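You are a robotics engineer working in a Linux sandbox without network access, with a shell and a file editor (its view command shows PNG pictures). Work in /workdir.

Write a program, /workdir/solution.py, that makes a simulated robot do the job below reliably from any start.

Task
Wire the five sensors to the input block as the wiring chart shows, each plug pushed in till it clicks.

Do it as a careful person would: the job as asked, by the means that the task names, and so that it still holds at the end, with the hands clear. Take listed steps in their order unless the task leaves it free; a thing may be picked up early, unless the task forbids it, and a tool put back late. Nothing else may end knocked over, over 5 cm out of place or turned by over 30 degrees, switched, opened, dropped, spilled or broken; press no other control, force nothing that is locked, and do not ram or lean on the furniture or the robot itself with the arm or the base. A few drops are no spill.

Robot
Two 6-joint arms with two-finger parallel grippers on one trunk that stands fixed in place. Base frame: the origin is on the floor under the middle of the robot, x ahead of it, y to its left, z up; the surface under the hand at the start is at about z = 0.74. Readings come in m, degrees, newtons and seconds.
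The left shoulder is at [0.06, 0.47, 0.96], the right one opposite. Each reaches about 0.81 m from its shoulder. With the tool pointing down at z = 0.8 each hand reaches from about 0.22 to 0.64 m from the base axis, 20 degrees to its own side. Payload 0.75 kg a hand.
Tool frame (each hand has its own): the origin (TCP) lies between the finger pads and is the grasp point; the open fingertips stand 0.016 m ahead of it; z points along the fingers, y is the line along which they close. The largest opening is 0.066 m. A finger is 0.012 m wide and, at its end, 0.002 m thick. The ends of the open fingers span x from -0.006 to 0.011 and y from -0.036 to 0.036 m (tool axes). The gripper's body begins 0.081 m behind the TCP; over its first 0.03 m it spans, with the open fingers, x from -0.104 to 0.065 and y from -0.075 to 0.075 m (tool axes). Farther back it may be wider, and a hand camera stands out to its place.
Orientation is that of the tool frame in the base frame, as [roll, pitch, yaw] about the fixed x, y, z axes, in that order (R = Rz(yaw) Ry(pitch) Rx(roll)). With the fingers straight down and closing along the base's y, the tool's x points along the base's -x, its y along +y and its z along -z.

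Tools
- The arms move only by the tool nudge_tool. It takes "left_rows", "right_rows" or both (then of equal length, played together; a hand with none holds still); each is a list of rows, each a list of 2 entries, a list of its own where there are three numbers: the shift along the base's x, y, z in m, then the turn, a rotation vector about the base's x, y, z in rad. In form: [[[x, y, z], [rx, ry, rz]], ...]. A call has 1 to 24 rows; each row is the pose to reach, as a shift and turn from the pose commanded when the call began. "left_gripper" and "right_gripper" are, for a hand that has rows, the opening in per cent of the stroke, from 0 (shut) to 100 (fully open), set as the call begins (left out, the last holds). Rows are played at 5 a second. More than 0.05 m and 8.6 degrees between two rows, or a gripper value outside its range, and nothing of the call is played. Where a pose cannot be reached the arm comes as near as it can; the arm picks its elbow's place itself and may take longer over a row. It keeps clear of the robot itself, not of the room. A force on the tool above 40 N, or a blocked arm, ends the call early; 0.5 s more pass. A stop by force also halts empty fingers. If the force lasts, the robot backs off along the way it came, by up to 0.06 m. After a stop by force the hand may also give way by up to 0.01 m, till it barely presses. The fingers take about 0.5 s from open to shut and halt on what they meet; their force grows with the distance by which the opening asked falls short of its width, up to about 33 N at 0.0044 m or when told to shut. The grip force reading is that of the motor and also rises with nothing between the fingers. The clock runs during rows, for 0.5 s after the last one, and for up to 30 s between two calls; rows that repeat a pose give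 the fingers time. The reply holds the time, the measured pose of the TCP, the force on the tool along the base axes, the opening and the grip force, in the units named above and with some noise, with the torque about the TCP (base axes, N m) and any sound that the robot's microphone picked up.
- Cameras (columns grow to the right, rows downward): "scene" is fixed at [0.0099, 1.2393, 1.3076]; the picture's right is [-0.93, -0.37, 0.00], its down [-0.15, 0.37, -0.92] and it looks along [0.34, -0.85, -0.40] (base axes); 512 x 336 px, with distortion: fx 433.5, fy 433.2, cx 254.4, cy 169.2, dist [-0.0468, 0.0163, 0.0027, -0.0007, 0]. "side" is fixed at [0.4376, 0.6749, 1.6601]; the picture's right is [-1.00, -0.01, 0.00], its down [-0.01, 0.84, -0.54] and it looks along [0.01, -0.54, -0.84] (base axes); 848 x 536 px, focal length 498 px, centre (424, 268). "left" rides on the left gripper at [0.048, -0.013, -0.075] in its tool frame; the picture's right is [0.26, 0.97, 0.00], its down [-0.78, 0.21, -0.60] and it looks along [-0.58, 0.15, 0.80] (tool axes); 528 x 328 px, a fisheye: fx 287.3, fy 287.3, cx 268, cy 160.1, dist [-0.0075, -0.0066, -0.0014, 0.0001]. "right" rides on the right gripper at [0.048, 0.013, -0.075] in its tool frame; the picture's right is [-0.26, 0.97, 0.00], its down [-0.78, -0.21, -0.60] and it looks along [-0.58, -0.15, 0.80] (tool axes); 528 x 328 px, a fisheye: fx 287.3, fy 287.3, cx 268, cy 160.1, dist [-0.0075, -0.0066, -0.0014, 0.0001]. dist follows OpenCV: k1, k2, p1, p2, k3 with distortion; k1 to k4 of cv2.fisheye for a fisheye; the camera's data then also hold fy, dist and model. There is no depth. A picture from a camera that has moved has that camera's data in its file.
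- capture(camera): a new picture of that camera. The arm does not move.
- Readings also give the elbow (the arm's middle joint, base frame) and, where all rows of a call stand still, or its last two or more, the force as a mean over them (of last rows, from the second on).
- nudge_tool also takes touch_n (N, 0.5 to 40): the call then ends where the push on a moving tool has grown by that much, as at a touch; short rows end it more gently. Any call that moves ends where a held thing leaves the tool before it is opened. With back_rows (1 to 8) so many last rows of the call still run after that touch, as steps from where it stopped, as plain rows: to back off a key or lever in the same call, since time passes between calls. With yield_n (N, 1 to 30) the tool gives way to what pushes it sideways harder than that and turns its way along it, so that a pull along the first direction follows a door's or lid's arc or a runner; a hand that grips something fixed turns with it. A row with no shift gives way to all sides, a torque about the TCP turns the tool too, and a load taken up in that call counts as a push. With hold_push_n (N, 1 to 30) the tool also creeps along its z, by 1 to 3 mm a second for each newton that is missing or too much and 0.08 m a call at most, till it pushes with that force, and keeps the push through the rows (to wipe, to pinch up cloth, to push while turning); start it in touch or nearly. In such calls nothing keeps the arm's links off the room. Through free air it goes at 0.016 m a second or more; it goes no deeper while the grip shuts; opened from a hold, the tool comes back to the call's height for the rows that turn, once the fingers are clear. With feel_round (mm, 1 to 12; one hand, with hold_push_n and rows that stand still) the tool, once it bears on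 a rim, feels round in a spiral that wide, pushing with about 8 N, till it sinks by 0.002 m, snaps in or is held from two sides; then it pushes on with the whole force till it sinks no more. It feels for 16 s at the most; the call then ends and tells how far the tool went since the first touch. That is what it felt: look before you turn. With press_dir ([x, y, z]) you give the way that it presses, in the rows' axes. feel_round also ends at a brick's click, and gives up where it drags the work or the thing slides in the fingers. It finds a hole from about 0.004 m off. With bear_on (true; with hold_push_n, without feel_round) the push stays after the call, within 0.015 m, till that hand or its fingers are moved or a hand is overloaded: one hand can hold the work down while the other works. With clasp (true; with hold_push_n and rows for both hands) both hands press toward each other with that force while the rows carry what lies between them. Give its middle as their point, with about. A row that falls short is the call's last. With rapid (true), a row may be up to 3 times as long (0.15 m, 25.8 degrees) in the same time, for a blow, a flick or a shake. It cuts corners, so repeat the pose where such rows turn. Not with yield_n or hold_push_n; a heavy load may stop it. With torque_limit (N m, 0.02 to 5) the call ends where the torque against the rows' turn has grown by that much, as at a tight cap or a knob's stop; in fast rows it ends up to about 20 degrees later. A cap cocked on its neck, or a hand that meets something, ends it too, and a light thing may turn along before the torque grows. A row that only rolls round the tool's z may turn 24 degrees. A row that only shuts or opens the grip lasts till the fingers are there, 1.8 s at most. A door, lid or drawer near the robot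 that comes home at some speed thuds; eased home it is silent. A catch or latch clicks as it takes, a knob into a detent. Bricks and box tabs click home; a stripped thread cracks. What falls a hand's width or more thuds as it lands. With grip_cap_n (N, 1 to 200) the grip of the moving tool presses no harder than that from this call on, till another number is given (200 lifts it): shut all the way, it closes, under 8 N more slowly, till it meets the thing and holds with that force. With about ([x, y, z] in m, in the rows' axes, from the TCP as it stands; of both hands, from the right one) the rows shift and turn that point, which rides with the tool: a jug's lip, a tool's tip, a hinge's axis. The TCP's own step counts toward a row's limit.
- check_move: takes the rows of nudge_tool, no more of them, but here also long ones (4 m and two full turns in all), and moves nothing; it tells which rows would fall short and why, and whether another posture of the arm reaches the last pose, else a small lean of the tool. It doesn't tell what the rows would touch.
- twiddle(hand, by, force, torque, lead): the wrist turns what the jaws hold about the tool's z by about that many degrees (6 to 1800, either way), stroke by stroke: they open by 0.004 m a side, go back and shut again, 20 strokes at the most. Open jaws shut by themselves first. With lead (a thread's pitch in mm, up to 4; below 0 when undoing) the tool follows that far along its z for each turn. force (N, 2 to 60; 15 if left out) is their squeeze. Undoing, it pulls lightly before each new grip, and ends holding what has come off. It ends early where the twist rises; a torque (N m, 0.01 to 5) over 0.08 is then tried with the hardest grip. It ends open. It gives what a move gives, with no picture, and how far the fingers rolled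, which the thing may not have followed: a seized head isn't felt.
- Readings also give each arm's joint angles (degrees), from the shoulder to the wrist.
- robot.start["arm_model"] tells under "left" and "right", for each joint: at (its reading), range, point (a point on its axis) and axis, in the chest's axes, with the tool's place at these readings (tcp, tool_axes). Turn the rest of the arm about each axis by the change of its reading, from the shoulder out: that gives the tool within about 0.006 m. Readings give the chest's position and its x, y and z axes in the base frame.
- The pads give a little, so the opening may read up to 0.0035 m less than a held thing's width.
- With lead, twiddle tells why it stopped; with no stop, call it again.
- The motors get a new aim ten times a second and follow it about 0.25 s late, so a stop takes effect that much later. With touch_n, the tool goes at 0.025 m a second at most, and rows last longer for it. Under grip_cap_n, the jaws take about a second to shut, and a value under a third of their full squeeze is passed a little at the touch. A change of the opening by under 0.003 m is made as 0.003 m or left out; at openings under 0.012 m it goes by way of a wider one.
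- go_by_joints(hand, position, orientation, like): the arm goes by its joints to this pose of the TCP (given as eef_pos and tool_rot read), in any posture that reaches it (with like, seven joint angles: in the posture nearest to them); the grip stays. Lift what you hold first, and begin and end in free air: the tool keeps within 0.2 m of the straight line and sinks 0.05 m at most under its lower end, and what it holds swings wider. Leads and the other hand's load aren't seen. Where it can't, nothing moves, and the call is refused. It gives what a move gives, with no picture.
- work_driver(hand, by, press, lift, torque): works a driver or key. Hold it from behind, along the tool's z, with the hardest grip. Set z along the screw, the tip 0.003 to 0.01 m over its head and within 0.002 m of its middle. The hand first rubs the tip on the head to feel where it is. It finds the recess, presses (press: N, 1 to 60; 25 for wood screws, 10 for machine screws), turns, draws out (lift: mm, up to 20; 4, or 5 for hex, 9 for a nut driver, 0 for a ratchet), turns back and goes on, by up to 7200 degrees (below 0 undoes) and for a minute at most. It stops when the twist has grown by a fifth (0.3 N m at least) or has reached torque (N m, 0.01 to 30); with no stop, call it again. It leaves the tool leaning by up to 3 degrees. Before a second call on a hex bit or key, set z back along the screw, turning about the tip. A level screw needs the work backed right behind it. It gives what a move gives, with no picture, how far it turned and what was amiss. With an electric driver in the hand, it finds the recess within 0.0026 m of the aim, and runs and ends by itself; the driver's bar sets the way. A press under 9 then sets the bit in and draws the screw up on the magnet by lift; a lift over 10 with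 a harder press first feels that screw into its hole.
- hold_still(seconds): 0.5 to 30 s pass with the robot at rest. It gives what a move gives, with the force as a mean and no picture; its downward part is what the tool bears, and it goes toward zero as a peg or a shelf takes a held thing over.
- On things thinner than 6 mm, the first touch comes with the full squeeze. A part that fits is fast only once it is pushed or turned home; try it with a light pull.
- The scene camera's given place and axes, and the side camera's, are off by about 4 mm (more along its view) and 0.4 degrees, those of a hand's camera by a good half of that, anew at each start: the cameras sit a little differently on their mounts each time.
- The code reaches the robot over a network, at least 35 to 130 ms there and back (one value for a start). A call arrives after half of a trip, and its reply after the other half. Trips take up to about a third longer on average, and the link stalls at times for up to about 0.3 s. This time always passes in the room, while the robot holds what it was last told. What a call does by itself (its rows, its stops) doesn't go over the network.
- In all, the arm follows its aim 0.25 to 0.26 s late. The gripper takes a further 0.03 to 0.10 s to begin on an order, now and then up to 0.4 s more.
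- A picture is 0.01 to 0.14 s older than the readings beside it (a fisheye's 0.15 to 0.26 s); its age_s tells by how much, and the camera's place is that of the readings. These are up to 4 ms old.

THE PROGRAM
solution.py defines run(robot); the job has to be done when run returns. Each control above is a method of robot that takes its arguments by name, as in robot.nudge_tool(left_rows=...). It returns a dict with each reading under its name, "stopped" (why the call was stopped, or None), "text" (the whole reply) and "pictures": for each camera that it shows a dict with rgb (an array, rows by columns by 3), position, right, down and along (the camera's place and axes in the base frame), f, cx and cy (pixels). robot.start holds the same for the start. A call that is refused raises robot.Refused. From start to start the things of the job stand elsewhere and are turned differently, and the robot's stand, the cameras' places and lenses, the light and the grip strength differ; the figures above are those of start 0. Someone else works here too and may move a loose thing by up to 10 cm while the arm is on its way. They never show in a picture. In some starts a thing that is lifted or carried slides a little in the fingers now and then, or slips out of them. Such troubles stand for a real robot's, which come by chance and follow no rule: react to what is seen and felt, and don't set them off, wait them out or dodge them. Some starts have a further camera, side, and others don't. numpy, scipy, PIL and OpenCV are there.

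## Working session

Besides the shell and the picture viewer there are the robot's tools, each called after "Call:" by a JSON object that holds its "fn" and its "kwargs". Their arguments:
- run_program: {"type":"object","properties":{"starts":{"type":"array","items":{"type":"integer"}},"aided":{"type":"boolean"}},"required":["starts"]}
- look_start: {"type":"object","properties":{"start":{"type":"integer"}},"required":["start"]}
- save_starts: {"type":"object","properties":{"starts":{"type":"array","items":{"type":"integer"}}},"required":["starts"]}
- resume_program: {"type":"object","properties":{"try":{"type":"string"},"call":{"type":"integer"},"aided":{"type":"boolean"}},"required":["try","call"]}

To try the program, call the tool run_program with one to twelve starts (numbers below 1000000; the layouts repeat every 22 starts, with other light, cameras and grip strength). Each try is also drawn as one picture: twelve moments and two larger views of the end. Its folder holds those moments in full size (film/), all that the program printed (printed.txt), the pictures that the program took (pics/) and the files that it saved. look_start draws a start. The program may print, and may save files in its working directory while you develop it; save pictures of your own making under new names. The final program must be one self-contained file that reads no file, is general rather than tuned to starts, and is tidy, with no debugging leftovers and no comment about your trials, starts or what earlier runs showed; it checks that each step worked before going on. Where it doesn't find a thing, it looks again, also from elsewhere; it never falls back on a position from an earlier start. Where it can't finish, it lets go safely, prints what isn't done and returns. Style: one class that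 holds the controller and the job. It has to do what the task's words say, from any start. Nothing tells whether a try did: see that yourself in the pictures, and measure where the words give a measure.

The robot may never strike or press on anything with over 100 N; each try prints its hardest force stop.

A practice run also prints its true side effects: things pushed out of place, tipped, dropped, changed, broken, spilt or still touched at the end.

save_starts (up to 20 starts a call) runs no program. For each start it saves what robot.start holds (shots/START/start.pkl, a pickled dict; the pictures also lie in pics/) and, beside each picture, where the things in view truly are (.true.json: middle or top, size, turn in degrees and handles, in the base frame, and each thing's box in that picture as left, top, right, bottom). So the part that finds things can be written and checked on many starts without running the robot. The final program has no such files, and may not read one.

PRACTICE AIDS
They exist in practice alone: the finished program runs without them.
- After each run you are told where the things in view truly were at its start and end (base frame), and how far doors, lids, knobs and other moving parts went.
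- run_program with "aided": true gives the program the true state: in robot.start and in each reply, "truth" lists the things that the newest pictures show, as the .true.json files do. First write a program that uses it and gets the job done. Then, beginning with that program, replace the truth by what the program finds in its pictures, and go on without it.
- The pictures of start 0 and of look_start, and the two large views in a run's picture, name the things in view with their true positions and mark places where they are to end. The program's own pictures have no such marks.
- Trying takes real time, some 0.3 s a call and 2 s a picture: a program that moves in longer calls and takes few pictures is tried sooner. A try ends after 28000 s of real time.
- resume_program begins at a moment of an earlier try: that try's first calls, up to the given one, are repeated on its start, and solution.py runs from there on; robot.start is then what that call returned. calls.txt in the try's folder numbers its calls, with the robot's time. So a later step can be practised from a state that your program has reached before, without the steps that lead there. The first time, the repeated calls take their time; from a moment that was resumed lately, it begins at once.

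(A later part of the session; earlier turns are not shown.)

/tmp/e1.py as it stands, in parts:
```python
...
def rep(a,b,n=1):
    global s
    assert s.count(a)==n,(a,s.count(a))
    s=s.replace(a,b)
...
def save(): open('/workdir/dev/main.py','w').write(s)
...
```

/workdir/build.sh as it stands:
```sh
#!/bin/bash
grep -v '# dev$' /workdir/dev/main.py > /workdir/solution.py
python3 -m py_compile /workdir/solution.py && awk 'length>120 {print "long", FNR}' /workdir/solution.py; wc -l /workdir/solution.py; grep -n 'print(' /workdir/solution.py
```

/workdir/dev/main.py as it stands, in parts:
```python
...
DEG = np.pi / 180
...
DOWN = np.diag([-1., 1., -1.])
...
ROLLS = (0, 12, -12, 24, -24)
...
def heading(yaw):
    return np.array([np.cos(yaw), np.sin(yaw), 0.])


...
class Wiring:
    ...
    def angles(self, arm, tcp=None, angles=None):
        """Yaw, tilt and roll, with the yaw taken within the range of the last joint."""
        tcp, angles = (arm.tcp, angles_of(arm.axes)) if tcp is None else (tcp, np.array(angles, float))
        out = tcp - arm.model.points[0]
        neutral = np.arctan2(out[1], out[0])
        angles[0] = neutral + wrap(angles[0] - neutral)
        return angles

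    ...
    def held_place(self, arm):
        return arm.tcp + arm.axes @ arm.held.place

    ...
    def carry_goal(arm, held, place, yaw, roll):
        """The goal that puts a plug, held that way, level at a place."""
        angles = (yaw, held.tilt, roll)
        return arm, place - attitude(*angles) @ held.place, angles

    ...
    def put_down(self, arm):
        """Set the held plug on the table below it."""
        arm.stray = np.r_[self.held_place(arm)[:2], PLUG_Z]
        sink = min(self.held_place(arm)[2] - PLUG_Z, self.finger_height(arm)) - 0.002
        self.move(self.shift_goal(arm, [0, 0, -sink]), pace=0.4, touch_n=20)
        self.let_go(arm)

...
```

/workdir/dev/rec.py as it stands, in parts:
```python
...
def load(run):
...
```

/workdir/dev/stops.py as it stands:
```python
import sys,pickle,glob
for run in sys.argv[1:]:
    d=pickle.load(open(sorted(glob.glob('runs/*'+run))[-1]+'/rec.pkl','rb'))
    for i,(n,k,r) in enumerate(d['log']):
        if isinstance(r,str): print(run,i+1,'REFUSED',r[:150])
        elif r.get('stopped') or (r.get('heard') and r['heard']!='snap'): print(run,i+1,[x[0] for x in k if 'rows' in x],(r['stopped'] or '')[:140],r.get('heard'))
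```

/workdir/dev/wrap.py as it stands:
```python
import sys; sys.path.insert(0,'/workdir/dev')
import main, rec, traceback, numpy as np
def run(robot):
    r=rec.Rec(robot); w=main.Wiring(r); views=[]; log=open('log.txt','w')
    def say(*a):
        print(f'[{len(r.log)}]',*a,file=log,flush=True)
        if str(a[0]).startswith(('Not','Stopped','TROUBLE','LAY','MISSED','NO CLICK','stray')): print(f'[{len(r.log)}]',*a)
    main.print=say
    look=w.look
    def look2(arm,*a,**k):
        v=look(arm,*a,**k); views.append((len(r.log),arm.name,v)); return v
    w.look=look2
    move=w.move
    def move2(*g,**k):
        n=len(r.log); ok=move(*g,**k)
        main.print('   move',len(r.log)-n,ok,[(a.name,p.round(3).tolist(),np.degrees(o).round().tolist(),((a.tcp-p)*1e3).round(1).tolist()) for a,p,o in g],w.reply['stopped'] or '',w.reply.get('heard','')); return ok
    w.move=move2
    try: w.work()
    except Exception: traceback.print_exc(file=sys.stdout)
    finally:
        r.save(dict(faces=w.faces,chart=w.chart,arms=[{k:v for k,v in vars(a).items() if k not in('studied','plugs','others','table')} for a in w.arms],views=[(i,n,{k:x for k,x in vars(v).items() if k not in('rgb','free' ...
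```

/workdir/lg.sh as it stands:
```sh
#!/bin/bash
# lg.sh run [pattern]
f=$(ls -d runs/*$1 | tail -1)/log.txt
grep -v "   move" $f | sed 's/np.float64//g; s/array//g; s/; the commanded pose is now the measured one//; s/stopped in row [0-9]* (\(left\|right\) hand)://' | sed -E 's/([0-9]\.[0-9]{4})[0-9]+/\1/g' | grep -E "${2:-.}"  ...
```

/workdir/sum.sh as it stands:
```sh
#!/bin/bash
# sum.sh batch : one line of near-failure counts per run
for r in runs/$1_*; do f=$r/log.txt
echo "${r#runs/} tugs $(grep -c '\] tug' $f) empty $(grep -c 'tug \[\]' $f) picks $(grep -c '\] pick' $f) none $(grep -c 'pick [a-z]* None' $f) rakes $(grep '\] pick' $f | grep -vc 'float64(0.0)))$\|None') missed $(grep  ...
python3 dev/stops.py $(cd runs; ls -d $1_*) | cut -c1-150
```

```bash
cd /workdir; cat /tmp/e.py; cat /tmp/e.py - > /tmp/e1.py <<'EOF'
rep("        if -fit.fun > 0.65:\n","        if -fit.fun > 0.65 + 0.1 * top.washed:\n")
save()
EOF
python3 /tmp/e1.py
cat > dev/t36.py <<'EOF'
import sys,pickle,glob,numpy as np
for f in sorted(glob.glob('shots/*/start.pkl'),key=lambda f:int(f.split('/')[1])):
    n=int(f.split('/')[1])
    if n<int(sys.argv[1]): continue
    d=pickle.load(open(f,'rb')); o=[]
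    for a in ('left','right'):
        rgb=d['pictures'][a]['rgb'][:110,170:360].reshape(-1,3).astype(float)
        o.append('%s %s sat %.2f'%(a[0],np.percentile(rgb,75,axis=0).round(),(rgb[:,1]>250).mean()))
    print(n,n%22,*o)
EOF
python3 dev/t36.py 100
```

```text
s=open('/workdir/dev/main.py').read()
def rep(a,b,n=1):
    global s
    assert s.count(a)==n,(a,s.count(a))
    s=s.replace(a,b)
def cut(a,b,new):
    global s
    i=s.index(a); j=s.index(b,i); s=s[:i]+new+s[j:]
def save(): open('/workdir/dev/main.py','w').write(s)
300 14 l [184. 170. 151.] sat 0.00 r [214. 207. 187.] sat 0.01
301 15 l [255. 245. 211.] sat 0.11 r [254. 225. 187.] sat 0.00
302 16 l [234. 214. 181.] sat 0.00 r [232. 218. 187.] sat 0.00
303 17 l [248. 222. 185.] sat 0.02 r [255. 238. 191.] sat 0.07
304 18 l [214. 188. 154.] sat 0.00 r [234. 208. 168.] sat 0.00
305 19 l [190. 185. 168.] sat 0.00 r [227. 213. 192.] sat 0.00
306 20 l [250. 232. 206.] sat 0.05 r [244. 226. 200.] sat 0.03
307 21 l [234. 210. 181.] sat 0.00 r [219. 196. 165.] sat 0.00
308 0 l [232. 230. 220.] sat 0.00 r [238. 225. 208.] sat 0.01
309 1 l [223. 199. 162.] sat 0.00 r [255. 237. 200.] sat 0.04
310 2 l [202. 203. 194.] sat 0.00 r [197. 192. 181.] sat 0.00
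311 3 l [255. 254. 236.] sat 0.38 r [238. 222. 201.] sat 0.06
312 4 l [244. 230. 209.] sat 0.03 r [247. 236. 216.] sat 0.04
313 5 l [219. 201. 171.] sat 0.00 r [207. 191. 160.] sat 0.00
314 6 l [230. 211. 184.] sat 0.00 r [230. 210. 182.] sat 0.00
315 7 l [228. 213. 185.] sat 0.00 r [237. 222. 196.] sat 0.03
316 8 l [211. 198. 172.] sat 0.00 r [240. 221. 191.] sat 0.01
317 9 l [255. 228. 189.] sat 0.04 r [215. 190. 159.] sat 0.00
318 10 l [242. 210. 174.] sat 0.01 r [227. 202. 174.] sat 0.00
319 11 l [211. 192. 161.] sat 0.00 r [213. 196. 168.] sat 0.00
```

```bash
cd /workdir; cat /tmp/e.py - > /tmp/e1.py <<'EOF'
rep("""            print('MISSED', arm.name, arm.gap)  # dev
""","""            print('MISSED', arm.name, arm.gap)  # dev
            print(f'The {arm.name} hand missed a plug.')
""")
rep("""        print('LAY DOWN', arm.name, place.round(3))  # dev
""","""        print('LAY DOWN', arm.name, place.round(3))  # dev
        print(f'The {arm.name} hand lays its plug down to take it anew.')
""")
rep("""                    print('TROUBLE two leads')  # dev
                    for arm in busy:
                        self.put_down(arm)
""","""                    for arm in busy:
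                        self.put_down(arm)
                    raise RuntimeError('the hands held plugs of two different leads')
""")
rep("""                print('TROUBLE', error)  # dev
""","""                print('TROUBLE', error)  # dev
                print(f'Trying again: {error}.')
""")
rep("""                arm.filled.remove(slot)
""","""                print(f'A plug has come out of the {arm.device}.')
                arm.filled.remove(slot)
""")
rep("""        rolled = (self.carry_goal(arm, arm.held, self.held_place(arm) + shift, goal[2][0], roll * DEG) for roll in ROLLS)
""","""        place, yaw = self.held_place(arm) + shift, self.angles(arm)[0]
        rolled = (self.carry_goal(arm, arm.held, place, yaw, roll * DEG) for roll in ROLLS)
""")
rep("""            thrusts = [force * heading(yaw) + aside * heading(yaw + np.pi / 2) for aside in sorted(range(-20, 21), key=abs)]
""","""            asides = sorted(range(-20, 21), key=abs)
            thrusts = [force * heading(yaw) + aside * heading(yaw + np.pi / 2) for aside in asides]
""")
save()
EOF
python3 /tmp/e1.py; ./build.sh; cp dev/main.py dev/main_v8.py; cp dev/wrap.py solution.py
```

```text
1331 /workdir/solution.py
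1007:            print(f'The {arm.name} hand missed a plug.')
1140:        print(f'The {arm.name} hand lays its plug down to take it anew.')
1264:                print(f'A plug has come out of the {arm.device}.')
1295:                print(f'Trying again: {error}.')
1323:            print(f'Stopped: {error}.')
1327:                print(f'Not wired: {name}.')
```

Call:
{"fn": "run_program", "kwargs": {"starts": [205,215,218,311,301,300,302,303,304,305]}}

```text
start 205: the program ran to its end; ended at 584 s after 401 calls; force stops 0; side effects: none; picture: runs/030_start205/film.png
truly, at the start (base frame, m): sensor lead middle [0.305, 0.037, 0.743]; sensor plug middle [0.313, 0.371, 0.747], turned -1.0 degrees; sensor plug middle [0.298, -0.298, 0.747], turned 180.0 degrees; sensor lead middle [0.345, 0.169, 0.743]; sensor plug middle [0.351, 0.503, 0.747], turned 180.0 degrees; sensor plug middle [0.342, -0.166, 0.747], turned 179.0 degrees; sensor lead middle [0.487, 0.015, 0.743]; sensor plug middle [0.476, 0.346, 0.747], turned 2.0 degrees; sensor plug middle [0.478, -0.318, 0.747], turned -180.0 degrees; sensor lead middle [0.467, 0.163, 0.743]; sensor plug middle [0.465, 0.498, 0.747], turned -1.0 degrees; sensor plug middle [0.472, -0.171, 0.747], turned -178.0 degrees; sensor lead middle [0.45, 0.096, 0.743]; sensor plug middle [0.441, 0.431, 0.747], turned -177.0 degrees; sensor plug middle [0.46, -0.239, 0.747], turned -178.0 degrees; wiring chart middle [0.748, 0.04, 0.873], turned -82.0 degrees
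truly, at the end (base frame, m): sensor lead middle [0.386, 0.042, 0.763]; sensor plug middle [0.5, 0.293, 0.789], turned -20.0 degrees; sensor plug middle [0.5, -0.21, 0.789], turned -165.0 degrees; sensor lead middle [0.397, 0.135, 0.763]; sensor plug middle [0.5, 0.397, 0.79], turned 72.0 degrees; sensor plug middle [0.499, -0.126, 0.79], turned -134.0 degrees; sensor lead middle [0.385, 0.205, 0.76]; sensor plug middle [0.499, 0.449, 0.79], turned 89.0 degrees; sensor plug middle [0.5, -0.042, 0.79], turned -104.0 degrees; sensor lead middle [0.36, 0.145, 0.756]; sensor plug middle [0.499, 0.344, 0.789], turned 88.0 degrees; sensor plug middle [0.5, 0.0, 0.79], turned -93.0 degrees; sensor lead middle [0.439, 0.109, 0.756]; sensor plug middle [0.5, 0.242, 0.79], turned 87.0 degrees; sensor plug middle [0.5, -0.084, 0.79], turned 106.0 degrees

start 215: the program ran to its end; ended at 560 s after 379 calls; force stops 0; side effects: none; picture: runs/030_start215/film.png
truly, at the start (base frame, m): sensor lead middle [0.248, 0.044, 0.743]; sensor plug middle [0.246, 0.379, 0.747], turned 0.0 degrees; sensor plug middle [0.249, -0.291, 0.747], turned -179.0 degrees; sensor lead middle [0.282, 0.121, 0.743]; sensor plug middle [0.289, 0.456, 0.747], turned 179.0 degrees; sensor plug middle [0.275, -0.214, 0.747], turned 179.0 degrees; sensor lead middle [0.337, -0.005, 0.743]; sensor plug middle [0.343, 0.33, 0.747], turned -178.0 degrees; sensor plug middle [0.331, -0.34, 0.747], turned 179.0 degrees; sensor lead middle [0.409, 0.153, 0.743]; sensor plug middle [0.436, 0.48, 0.746], turned -7.0 degrees; sensor plug middle [0.364, -0.168, 0.747], turned 159.0 degrees; sensor lead middle [0.401, 0.026, 0.745]; sensor plug middle [0.403, 0.356, 0.746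], turned -8.0 degrees; sensor plug middle [0.369, -0.303, 0.746], turned 174.0 degrees
truly, at the end (base frame, m): sensor lead middle [0.337, -0.009, 0.762]; sensor plug middle [0.45, 0.243, 0.79], turned -89.0 degrees; sensor plug middle [0.45, -0.26, 0.791], turned -84.0 degrees; sensor lead middle [0.344, 0.086, 0.763]; sensor plug middle [0.45, 0.347, 0.79], turned -87.0 degrees; sensor plug middle [0.45, -0.176, 0.791], turned -76.0 degrees; sensor lead middle [0.332, 0.055, 0.755]; sensor plug middle [0.45, 0.191, 0.79], turned -89.0 degrees; sensor plug middle [0.45, -0.134, 0.79], turned -92.0 degrees; sensor lead middle [0.365, 0.178, 0.757]; sensor plug middle [0.449, 0.295, 0.79], turned -92.0 degrees; sensor plug middle [0.45, -0.05, 0.79], turned -92.0 degrees; sensor lead middle [0.347, 0.139, 0.758]; sensor plug middle [0.449, 0.399, 0.79], turned -87.0 degrees; sensor plug middle [0.449, -0.092, 0.789], turned -94.0 degrees

start 218: the program ran to its end; ended at 584 s after 392 calls; force stops 0; side effects: none; picture: runs/030_start218/film.png
truly, at the start (base frame, m): sensor lead middle [0.489, 0.019, 0.743]; sensor plug middle [0.532, 0.347, 0.746], turned -9.0 degrees; sensor plug middle [0.432, -0.3, 0.747], turned -173.0 degrees; sensor lead middle [0.378, 0.05, 0.743]; sensor plug middle [0.387, 0.385, 0.747], turned 179.0 degrees; sensor plug middle [0.373, -0.285, 0.747], turned -179.0 degrees; sensor lead middle [0.409, 0.123, 0.744]; sensor plug middle [0.415, 0.456, 0.746], turned 177.0 degrees; sensor plug middle [0.484, -0.189, 0.747], turned 33.0 degrees; sensor lead middle [0.468, 0.183, 0.743]; sensor plug middle [0.458, 0.518, 0.747], turned 2.0 degrees; sensor plug middle [0.492, -0.15, 0.747], turned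 -171.0 degrees; sensor lead middle [0.519, 0.09, 0.744]; sensor plug middle [0.498, 0.402, 0.746], turned 161.0 degrees; sensor plug middle [0.529, -0.232, 0.746], turned 1.0 degrees
truly, at the end (base frame, m): sensor lead middle [0.433, 0.139, 0.755]; sensor plug middle [0.55, 0.345, 0.789], turned -80.0 degrees; sensor plug middle [0.549, 0.0, 0.79], turned -89.0 degrees; sensor lead middle [0.437, 0.043, 0.761]; sensor plug middle [0.55, 0.293, 0.79], turned 44.0 degrees; sensor plug middle [0.549, -0.21, 0.789], turned -136.0 degrees; sensor lead middle [0.442, 0.137, 0.763]; sensor plug middle [0.549, 0.397, 0.789], turned -83.0 degrees; sensor plug middle [0.55, -0.126, 0.79], turned -91.0 degrees; sensor lead middle [0.472, 0.136, 0.756]; sensor plug middle [0.55, 0.242, 0.79], turned -88.0 degrees; sensor plug middle [0.55, -0.084, 0.79], turned -91.0 degrees; sensor lead middle [0.439, 0.198, 0.76]; sensor plug middle [0.55, 0.449, 0.79], turned -89.0 degrees; sensor plug middle [0.55, -0.042, 0.79], turned -91.0 degrees

start 311: the program ran to its end; ended at 563 s after 376 calls; force stops 0; side effects: none; picture: runs/030_start311/film.png
truly, at the start (base frame, m): sensor lead middle [0.348, -0.031, 0.743]; sensor plug middle [0.339, 0.303, 0.747], turned 1.0 degrees; sensor plug middle [0.357, -0.366, 0.747], turned -177.0 degrees; sensor lead middle [0.386, 0.053, 0.743]; sensor plug middle [0.394, 0.387, 0.746], turned -178.0 degrees; sensor plug middle [0.386, -0.28, 0.746], turned 5.0 degrees; sensor lead middle [0.374, -0.032, 0.743]; sensor plug middle [0.374, 0.3, 0.747], turned -177.0 degrees; sensor plug middle [0.412, -0.361, 0.747], turned -175.0 degrees; sensor lead middle [0.463, -0.071, 0.743]; sensor plug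 middle [0.476, 0.264, 0.747], turned -3.0 degrees; sensor plug middle [0.449, -0.405, 0.747], turned 178.0 degrees; sensor lead middle [0.508, -0.01, 0.743]; sensor plug middle [0.532, 0.324, 0.747], turned 177.0 degrees; sensor plug middle [0.485, -0.344, 0.747], turned 176.0 degrees; wiring chart middle [0.759, -0.061, 0.873], turned -83.0 degrees
truly, at the end (base frame, m): sensor lead middle [0.435, -0.109, 0.765]; sensor plug middle [0.55, 0.143, 0.79], turned -62.0 degrees; sensor plug middle [0.55, -0.36, 0.79], turned 91.0 degrees; sensor lead middle [0.405, -0.045, 0.757]; sensor plug middle [0.55, 0.091, 0.79], turned 89.0 degrees; sensor plug middle [0.55, -0.234, 0.79], turned 91.0 degrees; sensor lead middle [0.446, -0.015, 0.769]; sensor plug middle [0.549, 0.246, 0.789], turned 86.0 degrees; sensor plug middle [0.55, -0.276, 0.79], turned 90.0 degrees; sensor lead middle [0.44, 0.054, 0.757]; sensor plug middle [0.55, 0.299, 0.79], turned -85.0 degrees; sensor plug middle [0.549, -0.192, 0.79], turned -61.0 degrees; sensor lead middle [0.408, 0.024, 0.757]; sensor plug middle [0.55, 0.195, 0.79], turned 88.0 degrees; sensor plug middle [0.55, -0.15, 0.79], turned -103.0 degrees

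start 301: the program ran to its end; ended at 566 s after 372 calls; force stops 0; side effects: none; picture: runs/030_start301/film.png
truly, at the start (base frame, m): sensor lead middle [0.32, -0.047, 0.743]; sensor plug middle [0.312, 0.287, 0.746], turned 1.0 degrees; sensor plug middle [0.34, -0.38, 0.747], turned -160.0 degrees; sensor lead middle [0.392, 0.13, 0.743]; sensor plug middle [0.447, 0.457, 0.747], turned 171.0 degrees; sensor plug middle [0.353, -0.199, 0.747], turned -9.0 degrees; sensor lead middle [0.455, -0.084, 0.743]; sensor plug middle [0.48, 0.25, 0.747], turned 179.0 degrees; sensor plug middle [0.429, -0.418, 0.747], turned 176.0 degrees; sensor lead middle [0.419, 0.031, 0.743]; sensor plug middle [0.403, 0.363, 0.748], turned -156.0 degrees; sensor plug middle [0.414, -0.301, 0.747], turned 0.0 degrees; sensor lead middle [0.367, -0.144, 0.743]; sensor plug middle [0.449, 0.178, 0.747], turned -24.0 degrees; sensor plug middle [0.302, -0.471, 0.747], turned 169.0 degrees
truly, at the end (base frame, m): sensor lead middle [0.322, -0.047, 0.746]; sensor plug middle [0.312, 0.287, 0.746], turned 1.0 degrees; sensor plug middle [0.341, -0.381, 0.746], turned -175.0 degrees; sensor lead middle [0.389, 0.13, 0.743]; sensor plug middle [0.446, 0.458, 0.747], turned -11.0 degrees; sensor plug middle [0.335, -0.2, 0.747], turned 169.0 degrees; sensor lead middle [0.439, 0.002, 0.744]; sensor plug middle [0.438, 0.327, 0.746], turned 164.0 degrees; sensor plug middle [0.446, -0.328, 0.746], turned 9.0 degrees; sensor lead middle [0.412, 0.032, 0.744]; sensor plug middle [0.407, 0.365, 0.748], turned -160.0 degrees; sensor plug middle [0.414, -0.302, 0.747], turned 0.0 degrees; sensor lead middle [0.382, -0.079, 0.744]; sensor plug middle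 [0.41, 0.251, 0.752], turned 16.0 degrees; sensor plug middle [0.312, -0.405, 0.746], turned 169.0 degrees
[80] TROUBLE the hands held plugs of two different leads
[135] TROUBLE the hands held plugs of two different leads
[186] TROUBLE the hands held plugs of two different leads
[238] TROUBLE the hands held plugs of two different leads
[282] TROUBLE the hands held plugs of two different leads
[326] TROUBLE the hands held plugs of two different leads
Traceback (most recent call last):
  File "/workdir/dev/main.py", line 1347, in work
    self.wire(sensor, inputs[sensor])
    ~~~~~~~~~^^^^^^^^^^^^^^^^^^^^^^^^
  File "/workdir/dev/main.py", line 1325, in wire
    raise RuntimeError(trouble)
RuntimeError: the hands held plugs of two different leads
[362] Stopped: the hands held plugs of two different leads.
[372] Not wired: BEAM.
[372] Not wired: GUARD.
[372] Not wired: AIR.
[372] Not wired: DISC.
[372] Not wired: SPEED.

start 300: the program ran to its end; ended at 567 s after 381 calls; force stops 0; side effects: none; picture: runs/030_start300/film.png
truly, at the start (base frame, m): sensor lead middle [0.35, 0.008, 0.743]; sensor plug middle [0.335, 0.342, 0.747], turned 2.0 degrees; sensor plug middle [0.364, -0.327, 0.747], turned -177.0 degrees; sensor lead middle [0.376, 0.075, 0.743]; sensor plug middle [0.366, 0.41, 0.747], turned -178.0 degrees; sensor plug middle [0.387, -0.259, 0.747], turned -178.0 degrees; sensor lead middle [0.526, 0.109, 0.743]; sensor plug middle [0.527, 0.442, 0.747], turned -8.0 degrees; sensor plug middle [0.523, -0.226, 0.747], turned 179.0 degrees; sensor lead middle [0.45, 0.02, 0.743]; sensor plug middle [0.475, 0.354, 0.747], turned -4.0 degrees; sensor plug middle [0.425, -0.313, 0.747], turned 176.0 degrees; sensor lead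 middle [0.495, 0.049, 0.743]; sensor plug middle [0.539, 0.371, 0.748], turned -57.0 degrees; sensor plug middle [0.504, -0.283, 0.747], turned 178.0 degrees
truly, at the end (base frame, m): sensor lead middle [0.445, 0.086, 0.767]; sensor plug middle [0.549, 0.347, 0.79], turned -83.0 degrees; sensor plug middle [0.55, -0.176, 0.79], turned 141.0 degrees; sensor lead middle [0.435, -0.008, 0.764]; sensor plug middle [0.55, 0.243, 0.79], turned -90.0 degrees; sensor plug middle [0.55, -0.26, 0.79], turned -100.0 degrees; sensor lead middle [0.433, 0.155, 0.757]; sensor plug middle [0.549, 0.399, 0.789], turned 86.0 degrees; sensor plug middle [0.55, -0.091, 0.789], turned 176.0 degrees; sensor lead middle [0.446, 0.047, 0.757]; sensor plug middle [0.549, 0.192, 0.789], turned -85.0 degrees; sensor plug middle [0.55, -0.134, 0.79], turned 104.0 degrees; sensor lead middle [0.416, 0.099, 0.759]; sensor plug middle [0.55, 0.295, 0.79], turned 89.0 degrees; sensor plug middle [0.55, -0.05, 0.79], turned 94.0 degrees

start 302: the program ran to its end; ended at 569 s after 384 calls; force stops 0; side effects: none; picture: runs/030_start302/film.png
truly, at the start (base frame, m): sensor lead middle [0.29, 0.097, 0.743]; sensor plug middle [0.295, 0.431, 0.747], turned -1.0 degrees; sensor plug middle [0.285, -0.238, 0.747], turned -180.0 degrees; sensor lead middle [0.364, -0.019, 0.743]; sensor plug middle [0.346, 0.316, 0.747], turned -176.0 degrees; sensor plug middle [0.383, -0.353, 0.747], turned -177.0 degrees; sensor lead middle [0.382, 0.098, 0.743]; sensor plug middle [0.373, 0.432, 0.747], turned -175.0 degrees; sensor plug middle [0.389, -0.237, 0.747], turned -178.0 degrees; sensor lead middle [0.446, 0.12, 0.743]; sensor plug middle [0.467, 0.454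, 0.747], turned -4.0 degrees; sensor plug middle [0.425, -0.214, 0.747], turned 177.0 degrees; sensor lead middle [0.485, 0.023, 0.743]; sensor plug middle [0.474, 0.357, 0.747], turned -177.0 degrees; sensor plug middle [0.498, -0.312, 0.747], turned -178.0 degrees
truly, at the end (base frame, m): sensor lead middle [0.386, -0.009, 0.766]; sensor plug middle [0.5, 0.243, 0.79], turned 75.0 degrees; sensor plug middle [0.5, -0.26, 0.79], turned -92.0 degrees; sensor lead middle [0.35, 0.026, 0.757]; sensor plug middle [0.499, 0.191, 0.79], turned 25.0 degrees; sensor plug middle [0.5, -0.134, 0.79], turned 100.0 degrees; sensor lead middle [0.397, 0.089, 0.758]; sensor plug middle [0.499, 0.347, 0.79], turned -77.0 degrees; sensor plug middle [0.5, -0.176, 0.79], turned -111.0 degrees; sensor lead middle [0.392, 0.146, 0.758]; sensor plug middle [0.5, 0.399, 0.79], turned 89.0 degrees; sensor plug middle [0.5, -0.092, 0.79], turned 104.0 degrees; sensor lead middle [0.366, 0.078, 0.761]; sensor plug middle [0.5, 0.295, 0.79], turned 89.0 degrees; sensor plug middle [0.5, -0.05, 0.79], turned 91.0 degrees

start 303: the program ran to its end; ended at 809 s after 534 calls; force stops 3, the hardest at 40 N; side effects: none; picture: runs/030_start303/film.png
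truly, at the start (base frame, m): sensor lead middle [0.248, 0.044, 0.743]; sensor plug middle [0.246, 0.379, 0.747], turned 0.0 degrees; sensor plug middle [0.249, -0.291, 0.747], turned -179.0 degrees; sensor lead middle [0.282, 0.121, 0.743]; sensor plug middle [0.289, 0.456, 0.747], turned 179.0 degrees; sensor plug middle [0.275, -0.214, 0.747], turned 179.0 degrees; sensor lead middle [0.337, -0.005, 0.743]; sensor plug middle [0.343, 0.33, 0.747], turned -178.0 degrees; sensor plug middle [0.331, -0.34, 0.747], turned 179.0 degrees; sensor lead middle [0.409, 0.153, 0.743]; sensor plug middle [0.436, 0.48, 0.746], turned -7.0 degrees; sensor plug middle [0.364, -0.168, 0.747], turned 159.0 degrees; sensor lead middle [0.401, 0.026, 0.745]; sensor plug middle [0.403, 0.356, 0.746], turned -8.0 degrees; sensor plug middle [0.369, -0.303, 0.746], turned 174.0 degrees
truly, at the end (base frame, m): sensor lead middle [0.336, -0.009, 0.763]; sensor plug middle [0.449, 0.243, 0.79], turned -93.0 degrees; sensor plug middle [0.45, -0.26, 0.791], turned -84.0 degrees; sensor lead middle [0.349, 0.077, 0.764]; sensor plug middle [0.449, 0.346, 0.79], turned -88.0 degrees; sensor plug middle [0.45, -0.176, 0.79], turned -90.0 degrees; sensor lead middle [0.318, 0.07, 0.756]; sensor plug middle [0.449, 0.192, 0.79], turned -90.0 degrees; sensor plug middle [0.45, -0.134, 0.79], turned -91.0 degrees; sensor lead middle [0.361, 0.174, 0.76]; sensor plug middle [0.45, 0.295, 0.79], turned -89.0 degrees; sensor plug middle [0.45, -0.049, 0.79], turned -94.0 degrees; sensor lead middle [0.372, 0.126, 0.758]; sensor plug middle [0.449, 0.399, 0.79], turned -88.0 degrees; sensor plug middle [0.449, -0.092, 0.789], turned -94.0 degrees
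[80] TROUBLE a plug slipped out of the right hand
[84] stray right [ 0.358 -0.12   0.812] [ 0.352 -0.138  0.747]
[113] NO CLICK left rim
[124] NO CLICK left rim
[291] LAY DOWN left [0.32  0.455 0.765]
[302] stray left [0.317 0.456 0.747] [0.319 0.46  0.747]
[417] NO CLICK right stuck
[419] LAY DOWN right [ 0.299 -0.196  0.765]
[430] stray right [ 0.301 -0.2    0.747] [ 0.286 -0.204  0.747]

start 304: the program ran to its end; ended at 558 s after 383 calls; force stops 0; side effects: none; picture: runs/030_start304/film.png
truly, at the start (base frame, m): sensor lead middle [0.4, -0.187, 0.743]; sensor plug middle [0.369, 0.146, 0.747], turned 5.0 degrees; sensor plug middle [0.431, -0.52, 0.747], turned -174.0 degrees; sensor lead middle [0.342, -0.064, 0.743]; sensor plug middle [0.334, 0.271, 0.747], turned -178.0 degrees; sensor plug middle [0.351, -0.398, 0.747], turned -178.0 degrees; sensor lead middle [0.523, 0.029, 0.743]; sensor plug middle [0.532, 0.362, 0.747], turned 175.0 degrees; sensor plug middle [0.522, -0.304, 0.747], turned -178.0 degrees; sensor lead middle [0.46, -0.06, 0.743]; sensor plug middle [0.463, 0.275, 0.747], turned -1.0 degrees; sensor plug middle [0.457, -0.395, 0.747], turned -180.0 degrees; sensor lead middle [0.537, -0.064, 0.744]; sensor plug middle [0.551, 0.269, 0.746], turned 178.0 degrees; sensor plug middle [0.537, -0.399, 0.746], turned 0.0 degrees
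truly, at the end (base frame, m): sensor lead middle [0.393, -0.063, 0.758]; sensor plug middle [0.55, 0.091, 0.789], turned -57.0 degrees; sensor plug middle [0.549, -0.234, 0.79], turned 114.0 degrees; sensor lead middle [0.444, -0.014, 0.76]; sensor plug middle [0.55, 0.247, 0.79], turned -73.0 degrees; sensor plug middle [0.549, -0.276, 0.79], turned -91.0 degrees; sensor lead middle [0.446, 0.037, 0.758]; sensor plug middle [0.55, 0.298, 0.79], turned -86.0 degrees; sensor plug middle [0.55, -0.192, 0.79], turned -93.0 degrees; sensor lead middle [0.446, -0.096, 0.758]; sensor plug middle [0.55, 0.143, 0.79], turned 81.0 degrees; sensor plug middle [0.55, -0.36, 0.79], turned 100.0 degrees; sensor lead middle [0.488, 0.009, 0.757]; sensor plug middle [0.55, 0.195, 0.79], turned 89.0 degrees; sensor plug middle [0.549, -0.15, 0.789], turned 95.0 degrees

start 305: the program ran to its end; ended at 601 s after 395 calls; force stops 0; side effects: none; picture: runs/030_start305/film.png
truly, at the start (base frame, m): sensor lead middle [0.346, 0.044, 0.743]; sensor plug middle [0.341, 0.379, 0.747], turned 1.0 degrees; sensor plug middle [0.35, -0.29, 0.747], turned -178.0 degrees; sensor lead middle [0.389, 0.025, 0.743]; sensor plug middle [0.394, 0.36, 0.747], turned 180.0 degrees; sensor plug middle [0.385, -0.31, 0.747], turned 179.0 degrees; sensor lead middle [0.477, 0.063, 0.743]; sensor plug middle [0.503, 0.394, 0.746], turned 1.0 degrees; sensor plug middle [0.437, -0.268, 0.746], turned 175.0 degrees; sensor lead middle [0.488, 0.051, 0.744]; sensor plug middle [0.441, 0.37, 0.746], turned -7.0 degrees; sensor plug middle [0.533, -0.268, 0.747], turned 177.0 degrees; sensor lead middle [0.499, -0.033, 0.743]; sensor plug middle [0.516, 0.3,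 0.747], turned -3.0 degrees; sensor plug middle [0.481, -0.365, 0.747], turned -173.0 degrees; wiring chart middle [0.723, 0.043, 0.873], turned -89.0 degrees
truly, at the end (base frame, m): sensor lead middle [0.449, 0.035, 0.764]; sensor plug middle [0.55, 0.297, 0.79], turned -79.0 degrees; sensor plug middle [0.55, -0.226, 0.79], turned -108.0 degrees; sensor lead middle [0.437, -0.047, 0.76]; sensor plug middle [0.55, 0.193, 0.79], turned -98.0 degrees; sensor plug middle [0.55, -0.31, 0.79], turned -111.0 degrees; sensor lead middle [0.438, 0.034, 0.758]; sensor plug middle [0.55, 0.141, 0.79], turned 89.0 degrees; sensor plug middle [0.55, -0.184, 0.79], turned -92.0 degrees; sensor lead middle [0.413, 0.039, 0.758]; sensor plug middle [0.549, 0.245, 0.789], turned -86.0 degrees; sensor plug middle [0.55, -0.1, 0.79], turned -93.0 degrees; sensor lead middle [0.436, 0.089, 0.756]; sensor plug middle [0.549, 0.349, 0.79], turned 91.0 degrees; sensor plug middle [0.55, -0.142, 0.79], turned -137.0 degrees
[227] NO CLICK left rim
```

```bash
cd /workdir; for r in runs/030_*; do echo "== $r"; ./lg.sh ${r#runs/} "before|stretch" 170 | paste - - | sed 's/  */ /g' | cut -c1-220; done
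```

```text
== runs/030_start205
[76] before 0.6476 0.5 [ 7. -1. -4.] [-4. -5. 2.]	[77] stretch 0.6801 [ 5. -6. -5.] [ 7. 11. -4.] 
[154] before 0.6397 0.5 [ 6. -4. -5.] [-5. -4. 2.]	[155] stretch 0.6792 [ 5. -9. -4.] [ 7. 8. -4.] 
[220] before 0.6544 0.5 [-4. 0. 1.] [ 0. 0. -6.]	[221] stretch 0.68 [ 6. -7. -3.] [ 8. 10. -4.] 
[288] before 0.6424 0.5 [ 0. 1. -6.] [-4. -6. 1.]	[289] stretch 0.6812 [ 3. -8. -5.] [ 6. 13. -3.] 
== runs/030_start215
[77] before 0.6414 0.5 [ 5. 0. -4.] [ 2. 3. -5.]	[78] stretch 0.6795 [ -4. -10. 4.] [ 5. 14. -4.] 
[144] before 0.6428 0.5 [-1. 2. -6.] [-4. -4. 2.]	[145] stretch 0.6784 [ 6. -10. -3.] [ 4. 11. -5.] 
[209] before 0.6434 0.5 [-4. 4. 1.] [-0. -0. -6.]	[210] stretch 0.6789 [ 5. -12. -3.] [ 5. 11. -4.] 
[273] before 0.6418 0.5 [-2. 1. -6.] [-3. -4. 2.]	[274] stretch 0.6807 [ 5. -12. -3.] [ 4. 15. -3.] 
== runs/030_start218
[76] before 0.6507 0.5 [-5. 1. 2.] [-1. -0. -4.]	[77] stretch 0.6806 [ 5. -7. -5.] [ 7. 9. -3.] 
[156] before 0.6404 0.5 [ 1. 1. -5.] [-6. -4. 1.]	[157] stretch 0.682 [ 8. -7. -3.] [ 8. 9. -4.] 
[222] before 0.6505 0.5 [ 2. 2. -6.] [-9. -8. 1.]	[223] stretch 0.6812 [ 6. -6. -5.] [11. 13. -4.] 
[287] before 0.6437 0.5 [ 1. 1. -4.] [-6. -6. 2.]	[288] stretch 0.6786 [ 5. -7. -4.] [ 8. 12. -4.] 
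== runs/030_start300
[71] before 0.6342 0.5 [-5. 2. 2.] [10. 6. -4.]	[72] stretch 0.6665 [ 8. -10. -5.] [ 7. 12. -3.] 
[141] before 0.6355 0.5 [ 8. -1. -5.] [-6. -5. 1.]	[142] stretch 0.669 [ 8. -7. -4.] [ 8. 12. -5.] 
[205] before 0.6383 0.5 [-6. 2. 2.] [ 0. -0. -5.]	[206] stretch 0.6706 [ 7. -10. -4.] [ 5. 9. -4.] 
[271] before 0.6384 0.5 [-5. 2. 1.] [-0. 0. -5.]	[272] stretch 0.6732 [ 6. -13. -4.] [ 3. 14. -3.] 
== runs/030_start301
[72] before 0.6657 0.5 [-4. 5. 2.] [-1. -1. -6.]	[73] stretch 0.6927 [ 5. -6. -5.] [ 8. 5. -5.] 
[127] before 0.6634 0.5 [-5. 5. 1.] [-1. -0. -6.]	[128] stretch 0.6923 [ 5. -10. -4.] [ 4. 4. -5.] 
[178] before 0.6622 0.5 [-6. 4. 2.] [-0. -1. -6.]	[179] stretch 0.6914 [ 6. -8. -3.] [ 6. 6. -4.] 
[230] before 0.6608 0.5 [-5. 2. 1.] [ 0. -1. -6.]	[231] stretch 0.691 [ 6. -7. -4.] [ 7. 5. -5.] 
[274] before 0.6649 0.5 [-6. 3. 2.] [ 0. -1. -6.]	[275] stretch 0.6915 [ 5. -6. -4.] [ 8. 5. -5.] 
[318] before 0.6641 0.5 [-5. 3. 1.] [-0. -1. -7.]	[319] stretch 0.6915 [ 7. -6. -4.] [ 7. 6. -5.] 
== runs/030_start302
[76] before 0.6386 0.5 [ 6. -4. -5.] [-4. -3. 2.]	[77] stretch 0.6729 [ 5. -10. -5.] [ 6. 10. -4.] 
[142] before 0.6416 0.5 [ 8. -2. -4.] [-5. -4. 1.]	[143] stretch 0.6732 [ 5. -9. -4.] [ 7. 12. -5.] 
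[209] before 0.6422 0.5 [-5. 4. 1.] [ 0. -2. -5.]	[210] stretch 0.6743 [ 6. -12. -5.] [ 6. 12. -4.] 
[276] before 0.6412 0.5 [-1. 2. -5.] [-5. -4. 2.]	[277] stretch 0.6746 [ 6. -11. -4.] [ 6. 13. -5.] 
== runs/030_start303
[77] before 0.6415 0.5 [ 4. 1. -5.] [-0. 1. -5.]	[78] stretch 0.6792 [-5. -9. 4.] [ 5. 14. -4.] 
[97] before 0.6193 0.5 [-6. 1. -0.] [ 1. 1. -5.]	[98] stretch 0.6777 [-2. -9. -6.] [ 6. 14. -2.] 
[214] before 0.6432 0.5 [-2. 2. -5.] [-5. -4. 2.]	[215] stretch 0.6762 [ 6. -11. -4.] [ 5. 12. -4.] 
[284] before 0.6448 0.5 [-4. 4. 2.] [-0. -1. -5.]	[285] stretch 0.6787 [ 7. -12. -4.] [ 4. 11. -3.] 
[313] before 0.5977 0.5 [-1. -0. -7.] [-4. -6. 2.]	[314] stretch 0.6795 [ 4. -11. -2.] [ 4. 16. -4.] 
[379] before 0.6438 0.5 [-2. 1. -6.] [-3. -4. 2.]	[380] stretch 0.6805 [ 5. -12. -3.] [ 4. 16. -3.] 
== runs/030_start304
[73] before 0.6395 0.5 [ 6. -6. -5.] [-5. -2. 2.]	[74] stretch 0.6706 [ 5. -10. -5.] [ 7. 8. -4.] 
[141] before 0.6396 0.5 [-4. 2. 2.] [ 7. 4. -4.]	[142] stretch 0.671 [ 6. -8. -5.] [ 8. 10. -4.] 
[206] before 0.6421 0.5 [-5. 5. 3.] [ 0. 0. -6.]	[207] stretch 0.6751 [ 6. -14. -4.] [-6. 10. 3.] 
[271] before 0.6433 0.5 [-4. 4. 2.] [ 0. -1. -5.]	[272] stretch 0.6757 [ 4. -14. -4.] [ 4. 10. -4.] 
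== runs/030_start305
[75] before 0.6462 0.5 [ 0. -0. -5.] [-6. -3. 2.]	[76] stretch 0.6799 [ 8. -8. -4.] [ 4. 8. -4.] 
[144] before 0.6517 0.5 [-6. 4. 2.] [-1. -0. -5.]	[145] stretch 0.6802 [ 7. -8. -5.] [ 8. 7. -4.] 
[211] before 0.6513 0.5 [ 8. -2. -5.] [-5. -5. 1.]	[212] stretch 0.681 [ 6. -7. -6.] [ 7. 8. -4.] 
[290] before 0.6455 0.5 [-4. 2. 3.] [-1. -1. -5.]	[291] stretch 0.6813 [ 6. -10. -4.] [ 5. 12. -4.] 
== runs/030_start311
[70] before 0.6311 0.5 [-5. 2. 1.] [-1. -1. -5.]	[71] stretch 0.6623 [ 6. -11. -5.] [ 7. 10. -5.] 
[139] before 0.6314 0.5 [-6. 5. 1.] [-1. -1. -6.]	[140] stretch 0.6642 [ 8. -13. -4.] [ 7. 9. -3.] 
[203] before 0.6328 0.5 [-1. 1. -7.] [-5. -4. 1.]	[204] stretch 0.6675 [ 5. -12. -4.] [ 6. 13. -4.] 
[270] before 0.6282 0.5 [-1. 1. -5.] [-4. -2. 1.]	[271] stretch 0.665 [ 6. -14. -5.] [ 4. 12. -4.] 
```

```bash
cd /workdir; ./lg.sh 030_start301 "." 200 | head -70; ./sum.sh 030
```

```text
[9] left [-0.0031  0.0009  0.0051] 0.8525 [0.4871 0.2320 0.0698]
[9] left 9 [ 0.5119  0.2513 -0.0372] [-0.   -0.08 -0.1  -3.55  1.61 -1.17]
[9] right [ 0.002  -0.0006  0.0025] 0.7806 [ 0.4804 -0.1966 -0.0698]
[9] right 12 [ 0.5157 -0.2187 -0.0199] [ 0.    0.16  0.14 -3.41  1.33 -0.92]
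[11] left 7 [5.165e-01 2.545e-01 1.000e-04] [ 0.    0.24  0.18 -4.38  1.11  1.08]
[12] right 10 [ 0.5152 -0.216  -0.0247] [ 0.    0.22 -0.11 -3.16  1.2  -0.99]
[14] left 8 [0.5159 0.2542 0.0095] [ 0.    0.31 -0.06 -4.18  1.35  1.25]
[15] right 10 [ 0.5149 -0.2161 -0.0224] [-0.    0.29 -0.12 -3.13  1.12 -1.02]
[17] left 7 [0.5134 0.2578 0.0293] [-0.    0.09 -0.08 -3.78  1.88  1.94]
[18] right 10 [ 0.5146 -0.2157 -0.0218] [ 0.    0.04  0.11 -3.13  1.05 -1.07]
[20] left 6 [0.5137 0.2574 0.0274] [-0.    0.07 -0.07 -3.79  1.84  1.85]
[21] right 6 [ 0.5146 -0.2154 -0.0201] [-0.    0.01  0.18 -3.12  0.98 -1.18]
[23] left 4 [0.5138 0.2565 0.0259] [-0.    0.15 -0.16 -3.74  1.87  1.7 ]
[24] right 4 [ 0.5148 -0.2149 -0.0204] [ 0.    0.06  0.08 -3.1   1.03 -1.22]
[26] left 4 [0.5139 0.2566 0.0251] [-0.    0.14 -0.12 -3.75  1.83  1.68]
[27] right 6 [ 0.5147 -0.2148 -0.0206] [-0.    0.12  0.02 -3.08  1.08 -1.2 ]
[27] calibrated left 45 [8, 3] 0.2144
[27] calibrated right 58 [6, 8] 0.1747
[34] [0.95 0.94 0.94 0.95 0.96] [0.27 0.39 0.3  0.22 0.27] [0 1 2 3 4]
[35] ===== AIR 1
[45] survey left [(0.441, 0.469, 83, (0.92)), (0.309, 0.296, 93, (0.92)), (0.399, 0.373, 99, (0.91)), (0.448, 0.189, 72, (0.91)), (0.478, 0.259, 87, (0.91))]
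[45] survey right [(0.426, -0.427, -95, (0.92)), (0.412, -0.31, -91, (0.91)), (0.298, -0.479, -104, (0.9)), (0.338, -0.388, -79, (0.9)), (0.353, -0.206, -100, (0.79))]
[47]   close left 0.91 [(([0.4782, 0.2599]), 87, (0.93))]
[47] pick left (([0.4782, 0.2599, 0.747 ]), 87, (0.93)) (0.0, (1.47), (([ 87.,  10., -18.]), 0.019, (0.0)))
[53]   lowest 0.0007 gap 0.0118 [-5.  2.  5.]
[54]   place [ 0.   0.4 14.3] ends [0.3 0.2]
[61] survey right [(0.429, -0.4, -94, (0.91)), (0.298, -0.479, -103, (0.91)), (0.337, -0.387, -78, (0.91)), (0.412, -0.309, -91, (0.9)), (0.354, -0.206, -100, (0.79))]
[61] tug [((0.0275), (0.688))]
[63]   close right 0.91 [(([ 0.4285, -0.3993]), -94, (0.93))]
[63] pick right (([ 0.4285, -0.3993,  0.747 ]), -94, (0.93)) (0.0, (0.0), (([-94.,  10.,   0.]), (0.024), (0.0)))
[69]   lowest -0.0001 gap 0.0124 [-3.  0.  5.]
[70]   place [ 0.  -0.6 10.2] ends [-0.8 -2. ]
[72]   before 0.6657 0.5 [-4.  5.  2.] [-1. -1. -6.]
[73] stretch 0.6927 [ 5. -6. -5.] [ 8.  5. -5.] 
[80] TROUBLE the hands held plugs of two different leads
[80] Trying again: the hands held plugs of two different leads.
[94] survey left [(0.441, 0.469, 82, (0.92)), (0.309, 0.296, 93, (0.92)), (0.399, 0.374, 99, (0.9)), (0.436, 0.292, 90, (0.9)), (0.45, 0.19, 68, (0.85))]
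[94] survey right [(0.432, -0.396, -94, (0.91)), (0.337, -0.388, -78, (0.91)), (0.412, -0.31, -91, (0.91)), (0.298, -0.479, -104, (0.91)), (0.354, -0.207, -98, (0.79))]
[96]   close left 0.85 [(([0.4501, 0.1884]), 69, (0.86))]
[96] pick left (([0.4501, 0.1884, 0.747 ]), 69, (0.86)) ((0.4), (0.22), (([69., 17., -6.]), 0.024, (0.038)))
[106]   lowest 0.0012 gap 0.012 [-7.  7.  4.]
[107]   place [ 2.2  0.3 12.8] ends [-0.3 -0.2]
[116] survey right [(0.3, -0.463, -106, (0.91)), (0.432, -0.396, -94, (0.91)), (0.412, -0.31, -91, (0.91)), (0.337, -0.387, -79, (0.88)), (0.352, -0.207, -98, (0.79))]
[116] tug [((0.0159), (0.687))]
[118]   close right 0.91 [(([ 0.299 , -0.4616]), -106, (0.92))]
[118] pick right (([ 0.299 , -0.4616,  0.747 ]), -106, (0.92)) (0.0, (0.0), (([-106.,   10.,    0.]), (0.024), (0.0)))
[124]   lowest -0.0004 gap 0.0118 [-5.  0.  9.]
[125]   place [ 0.2  1.2 10.1] ends [-1.1 -2.6]
[127]   before 0.6634 0.5 [-5.  5.  1.] [-1. -0. -6.]
[128] stretch 0.6923 [  5. -10.  -4.] [ 4.  4. -5.] 
[135] TROUBLE the hands held plugs of two different leads
[135] Trying again: the hands held plugs of two different leads.
[147] survey left [(0.441, 0.469, 82, (0.92)), (0.31, 0.295, 93, (0.92)), (0.399, 0.374, 98, (0.91)), (0.438, 0.198, 72, (0.89)), (0.429, 0.289, 82, (0.82))]
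[147] survey right [(0.432, -0.396, -94, (0.92)), (0.3, -0.459, -105, (0.91)), (0.412, -0.31, -91, (0.91)), (0.336, -0.39, -87, (0.9)), (0.354, -0.207, -99, (0.9))]
[149]   close left 0.89 [(([0.4373, 0.1973]), 71, (0.92))]
[149] pick left (([0.4373, 0.1973, 0.747 ]), 71, (0.92)) (0.0, (0.0), (([71., 10.,  0.]), (0.0227), (0.0)))
[155]   lowest 0.0011 gap 0.0118 [0. 0. 9.]
[156]   place [ 0.   0.8 11.6] ends [1.1 0.8]
[162] survey right [(0.432, -0.396, -94, (0.92)), (0.412, -0.311, -90, (0.91)), (0.301, -0.448, -107, (0.9)), (0.337, -0.388, -85, (0.89)), (0.354, -0.207, -98, (0.8))]
[162] tug [((0.0103), (0.687))]
[167] survey right [(0.433, -0.393, -94, (0.91)), (0.308, -0.422, -107, (0.91)), (0.412, -0.311, -91, (0.9)), (0.337, -0.389, -87, (0.87)), (0.351, -0.207, -101, (0.77))]
[167] tug [((0.0266), (0.685))]
[169]   close right 0.91 [(([ 0.3081, -0.42  ]), -107, (0.92))]
[169] pick right (([ 0.3081, -0.42  ,  0.747 ]), -107, (0.92)) (0.0, (0.0), (([-107.,   10.,    0.]), (0.024), (0.0)))
[175]   lowest 0.0001 gap 0.0118 [2. 2. 6.]
[176]   place [-1.  -0.6 10.6] ends [-1.1 -2.6]
[178]   before 0.6622 0.5 [-6.  4.  2.] [-0. -1. -6.]
[179] stretch 0.6914 [ 6. -8. -3.] [ 6.  6. -4.] 
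[186] TROUBLE the hands held plugs of two different leads
[186] Trying again: the hands held plugs of two different leads.
030_start205 tugs 4 empty 0 picks 10 none 0 rakes 1 missed 0 noclick 0 lay 0 trouble 0 calib 2 rechecks 2
030_start215 tugs 5 empty 0 picks 10 none 0 rakes 0 missed 0 noclick 0 lay 0 trouble 0 calib 2 rechecks 2
030_start218 tugs 6 empty 0 picks 10 none 0 rakes 1 missed 0 noclick 0 lay 0 trouble 0 calib 2 rechecks 2
030_start300 tugs 4 empty 0 picks 10 none 0 rakes 0 missed 0 noclick 0 lay 0 trouble 0 calib 2 rechecks 2
030_start301 tugs 8 empty 0 picks 14 none 0 rakes 1 missed 0 noclick 0 lay 0 trouble 6 calib 2 rechecks 0
030_start302 tugs 4 empty 0 picks 10 none 0 rakes 1 missed 0 noclick 0 lay 0 trouble 0 calib 2 rechecks 2
030_start303 tugs 6 empty 0 picks 13 none 0 rakes 0 missed 0 noclick 3 lay 2 trouble 1 calib 2 rechecks 2
030_start304 tugs 4 empty 0 picks 10 none 0 rakes 1 missed 0 noclick 0 lay 0 trouble 0 calib 2 rechecks 2
030_start305 tugs 5 empty 1 picks 10 none 0 rakes 0 missed 0 noclick 1 lay 0 trouble 0 calib 2 rechecks 2
030_start311 tugs 4 empty 0 picks 10 none 0 rakes 0 missed 0 noclick 0 lay 0 trouble 0 calib 2 rechecks 2
030_start303 80 ['l', 'r'] stopped in row 5 (right hand): the held thing left the tool; the commanded pose is now the measured one None
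030_start303 410 ['r'] stopped in row 4 (right hand): the force on the tool passed its limit at 40 N (the readings are from after the stop); the comma
030_start303 413 ['r'] stopped in row 4 (right hand): the force on the tool passed its limit at 40 N (the readings are from after the stop); the comma
030_start303 416 ['r'] stopped in row 4 (right hand): the force on the tool passed its limit at 40 N (the readings are from after the stop); the comma
030_start303 423 ['r'] stopped in row 3 (right hand): the force on the tool changed by as much as was asked; the commanded pose now lies on the row's 
```

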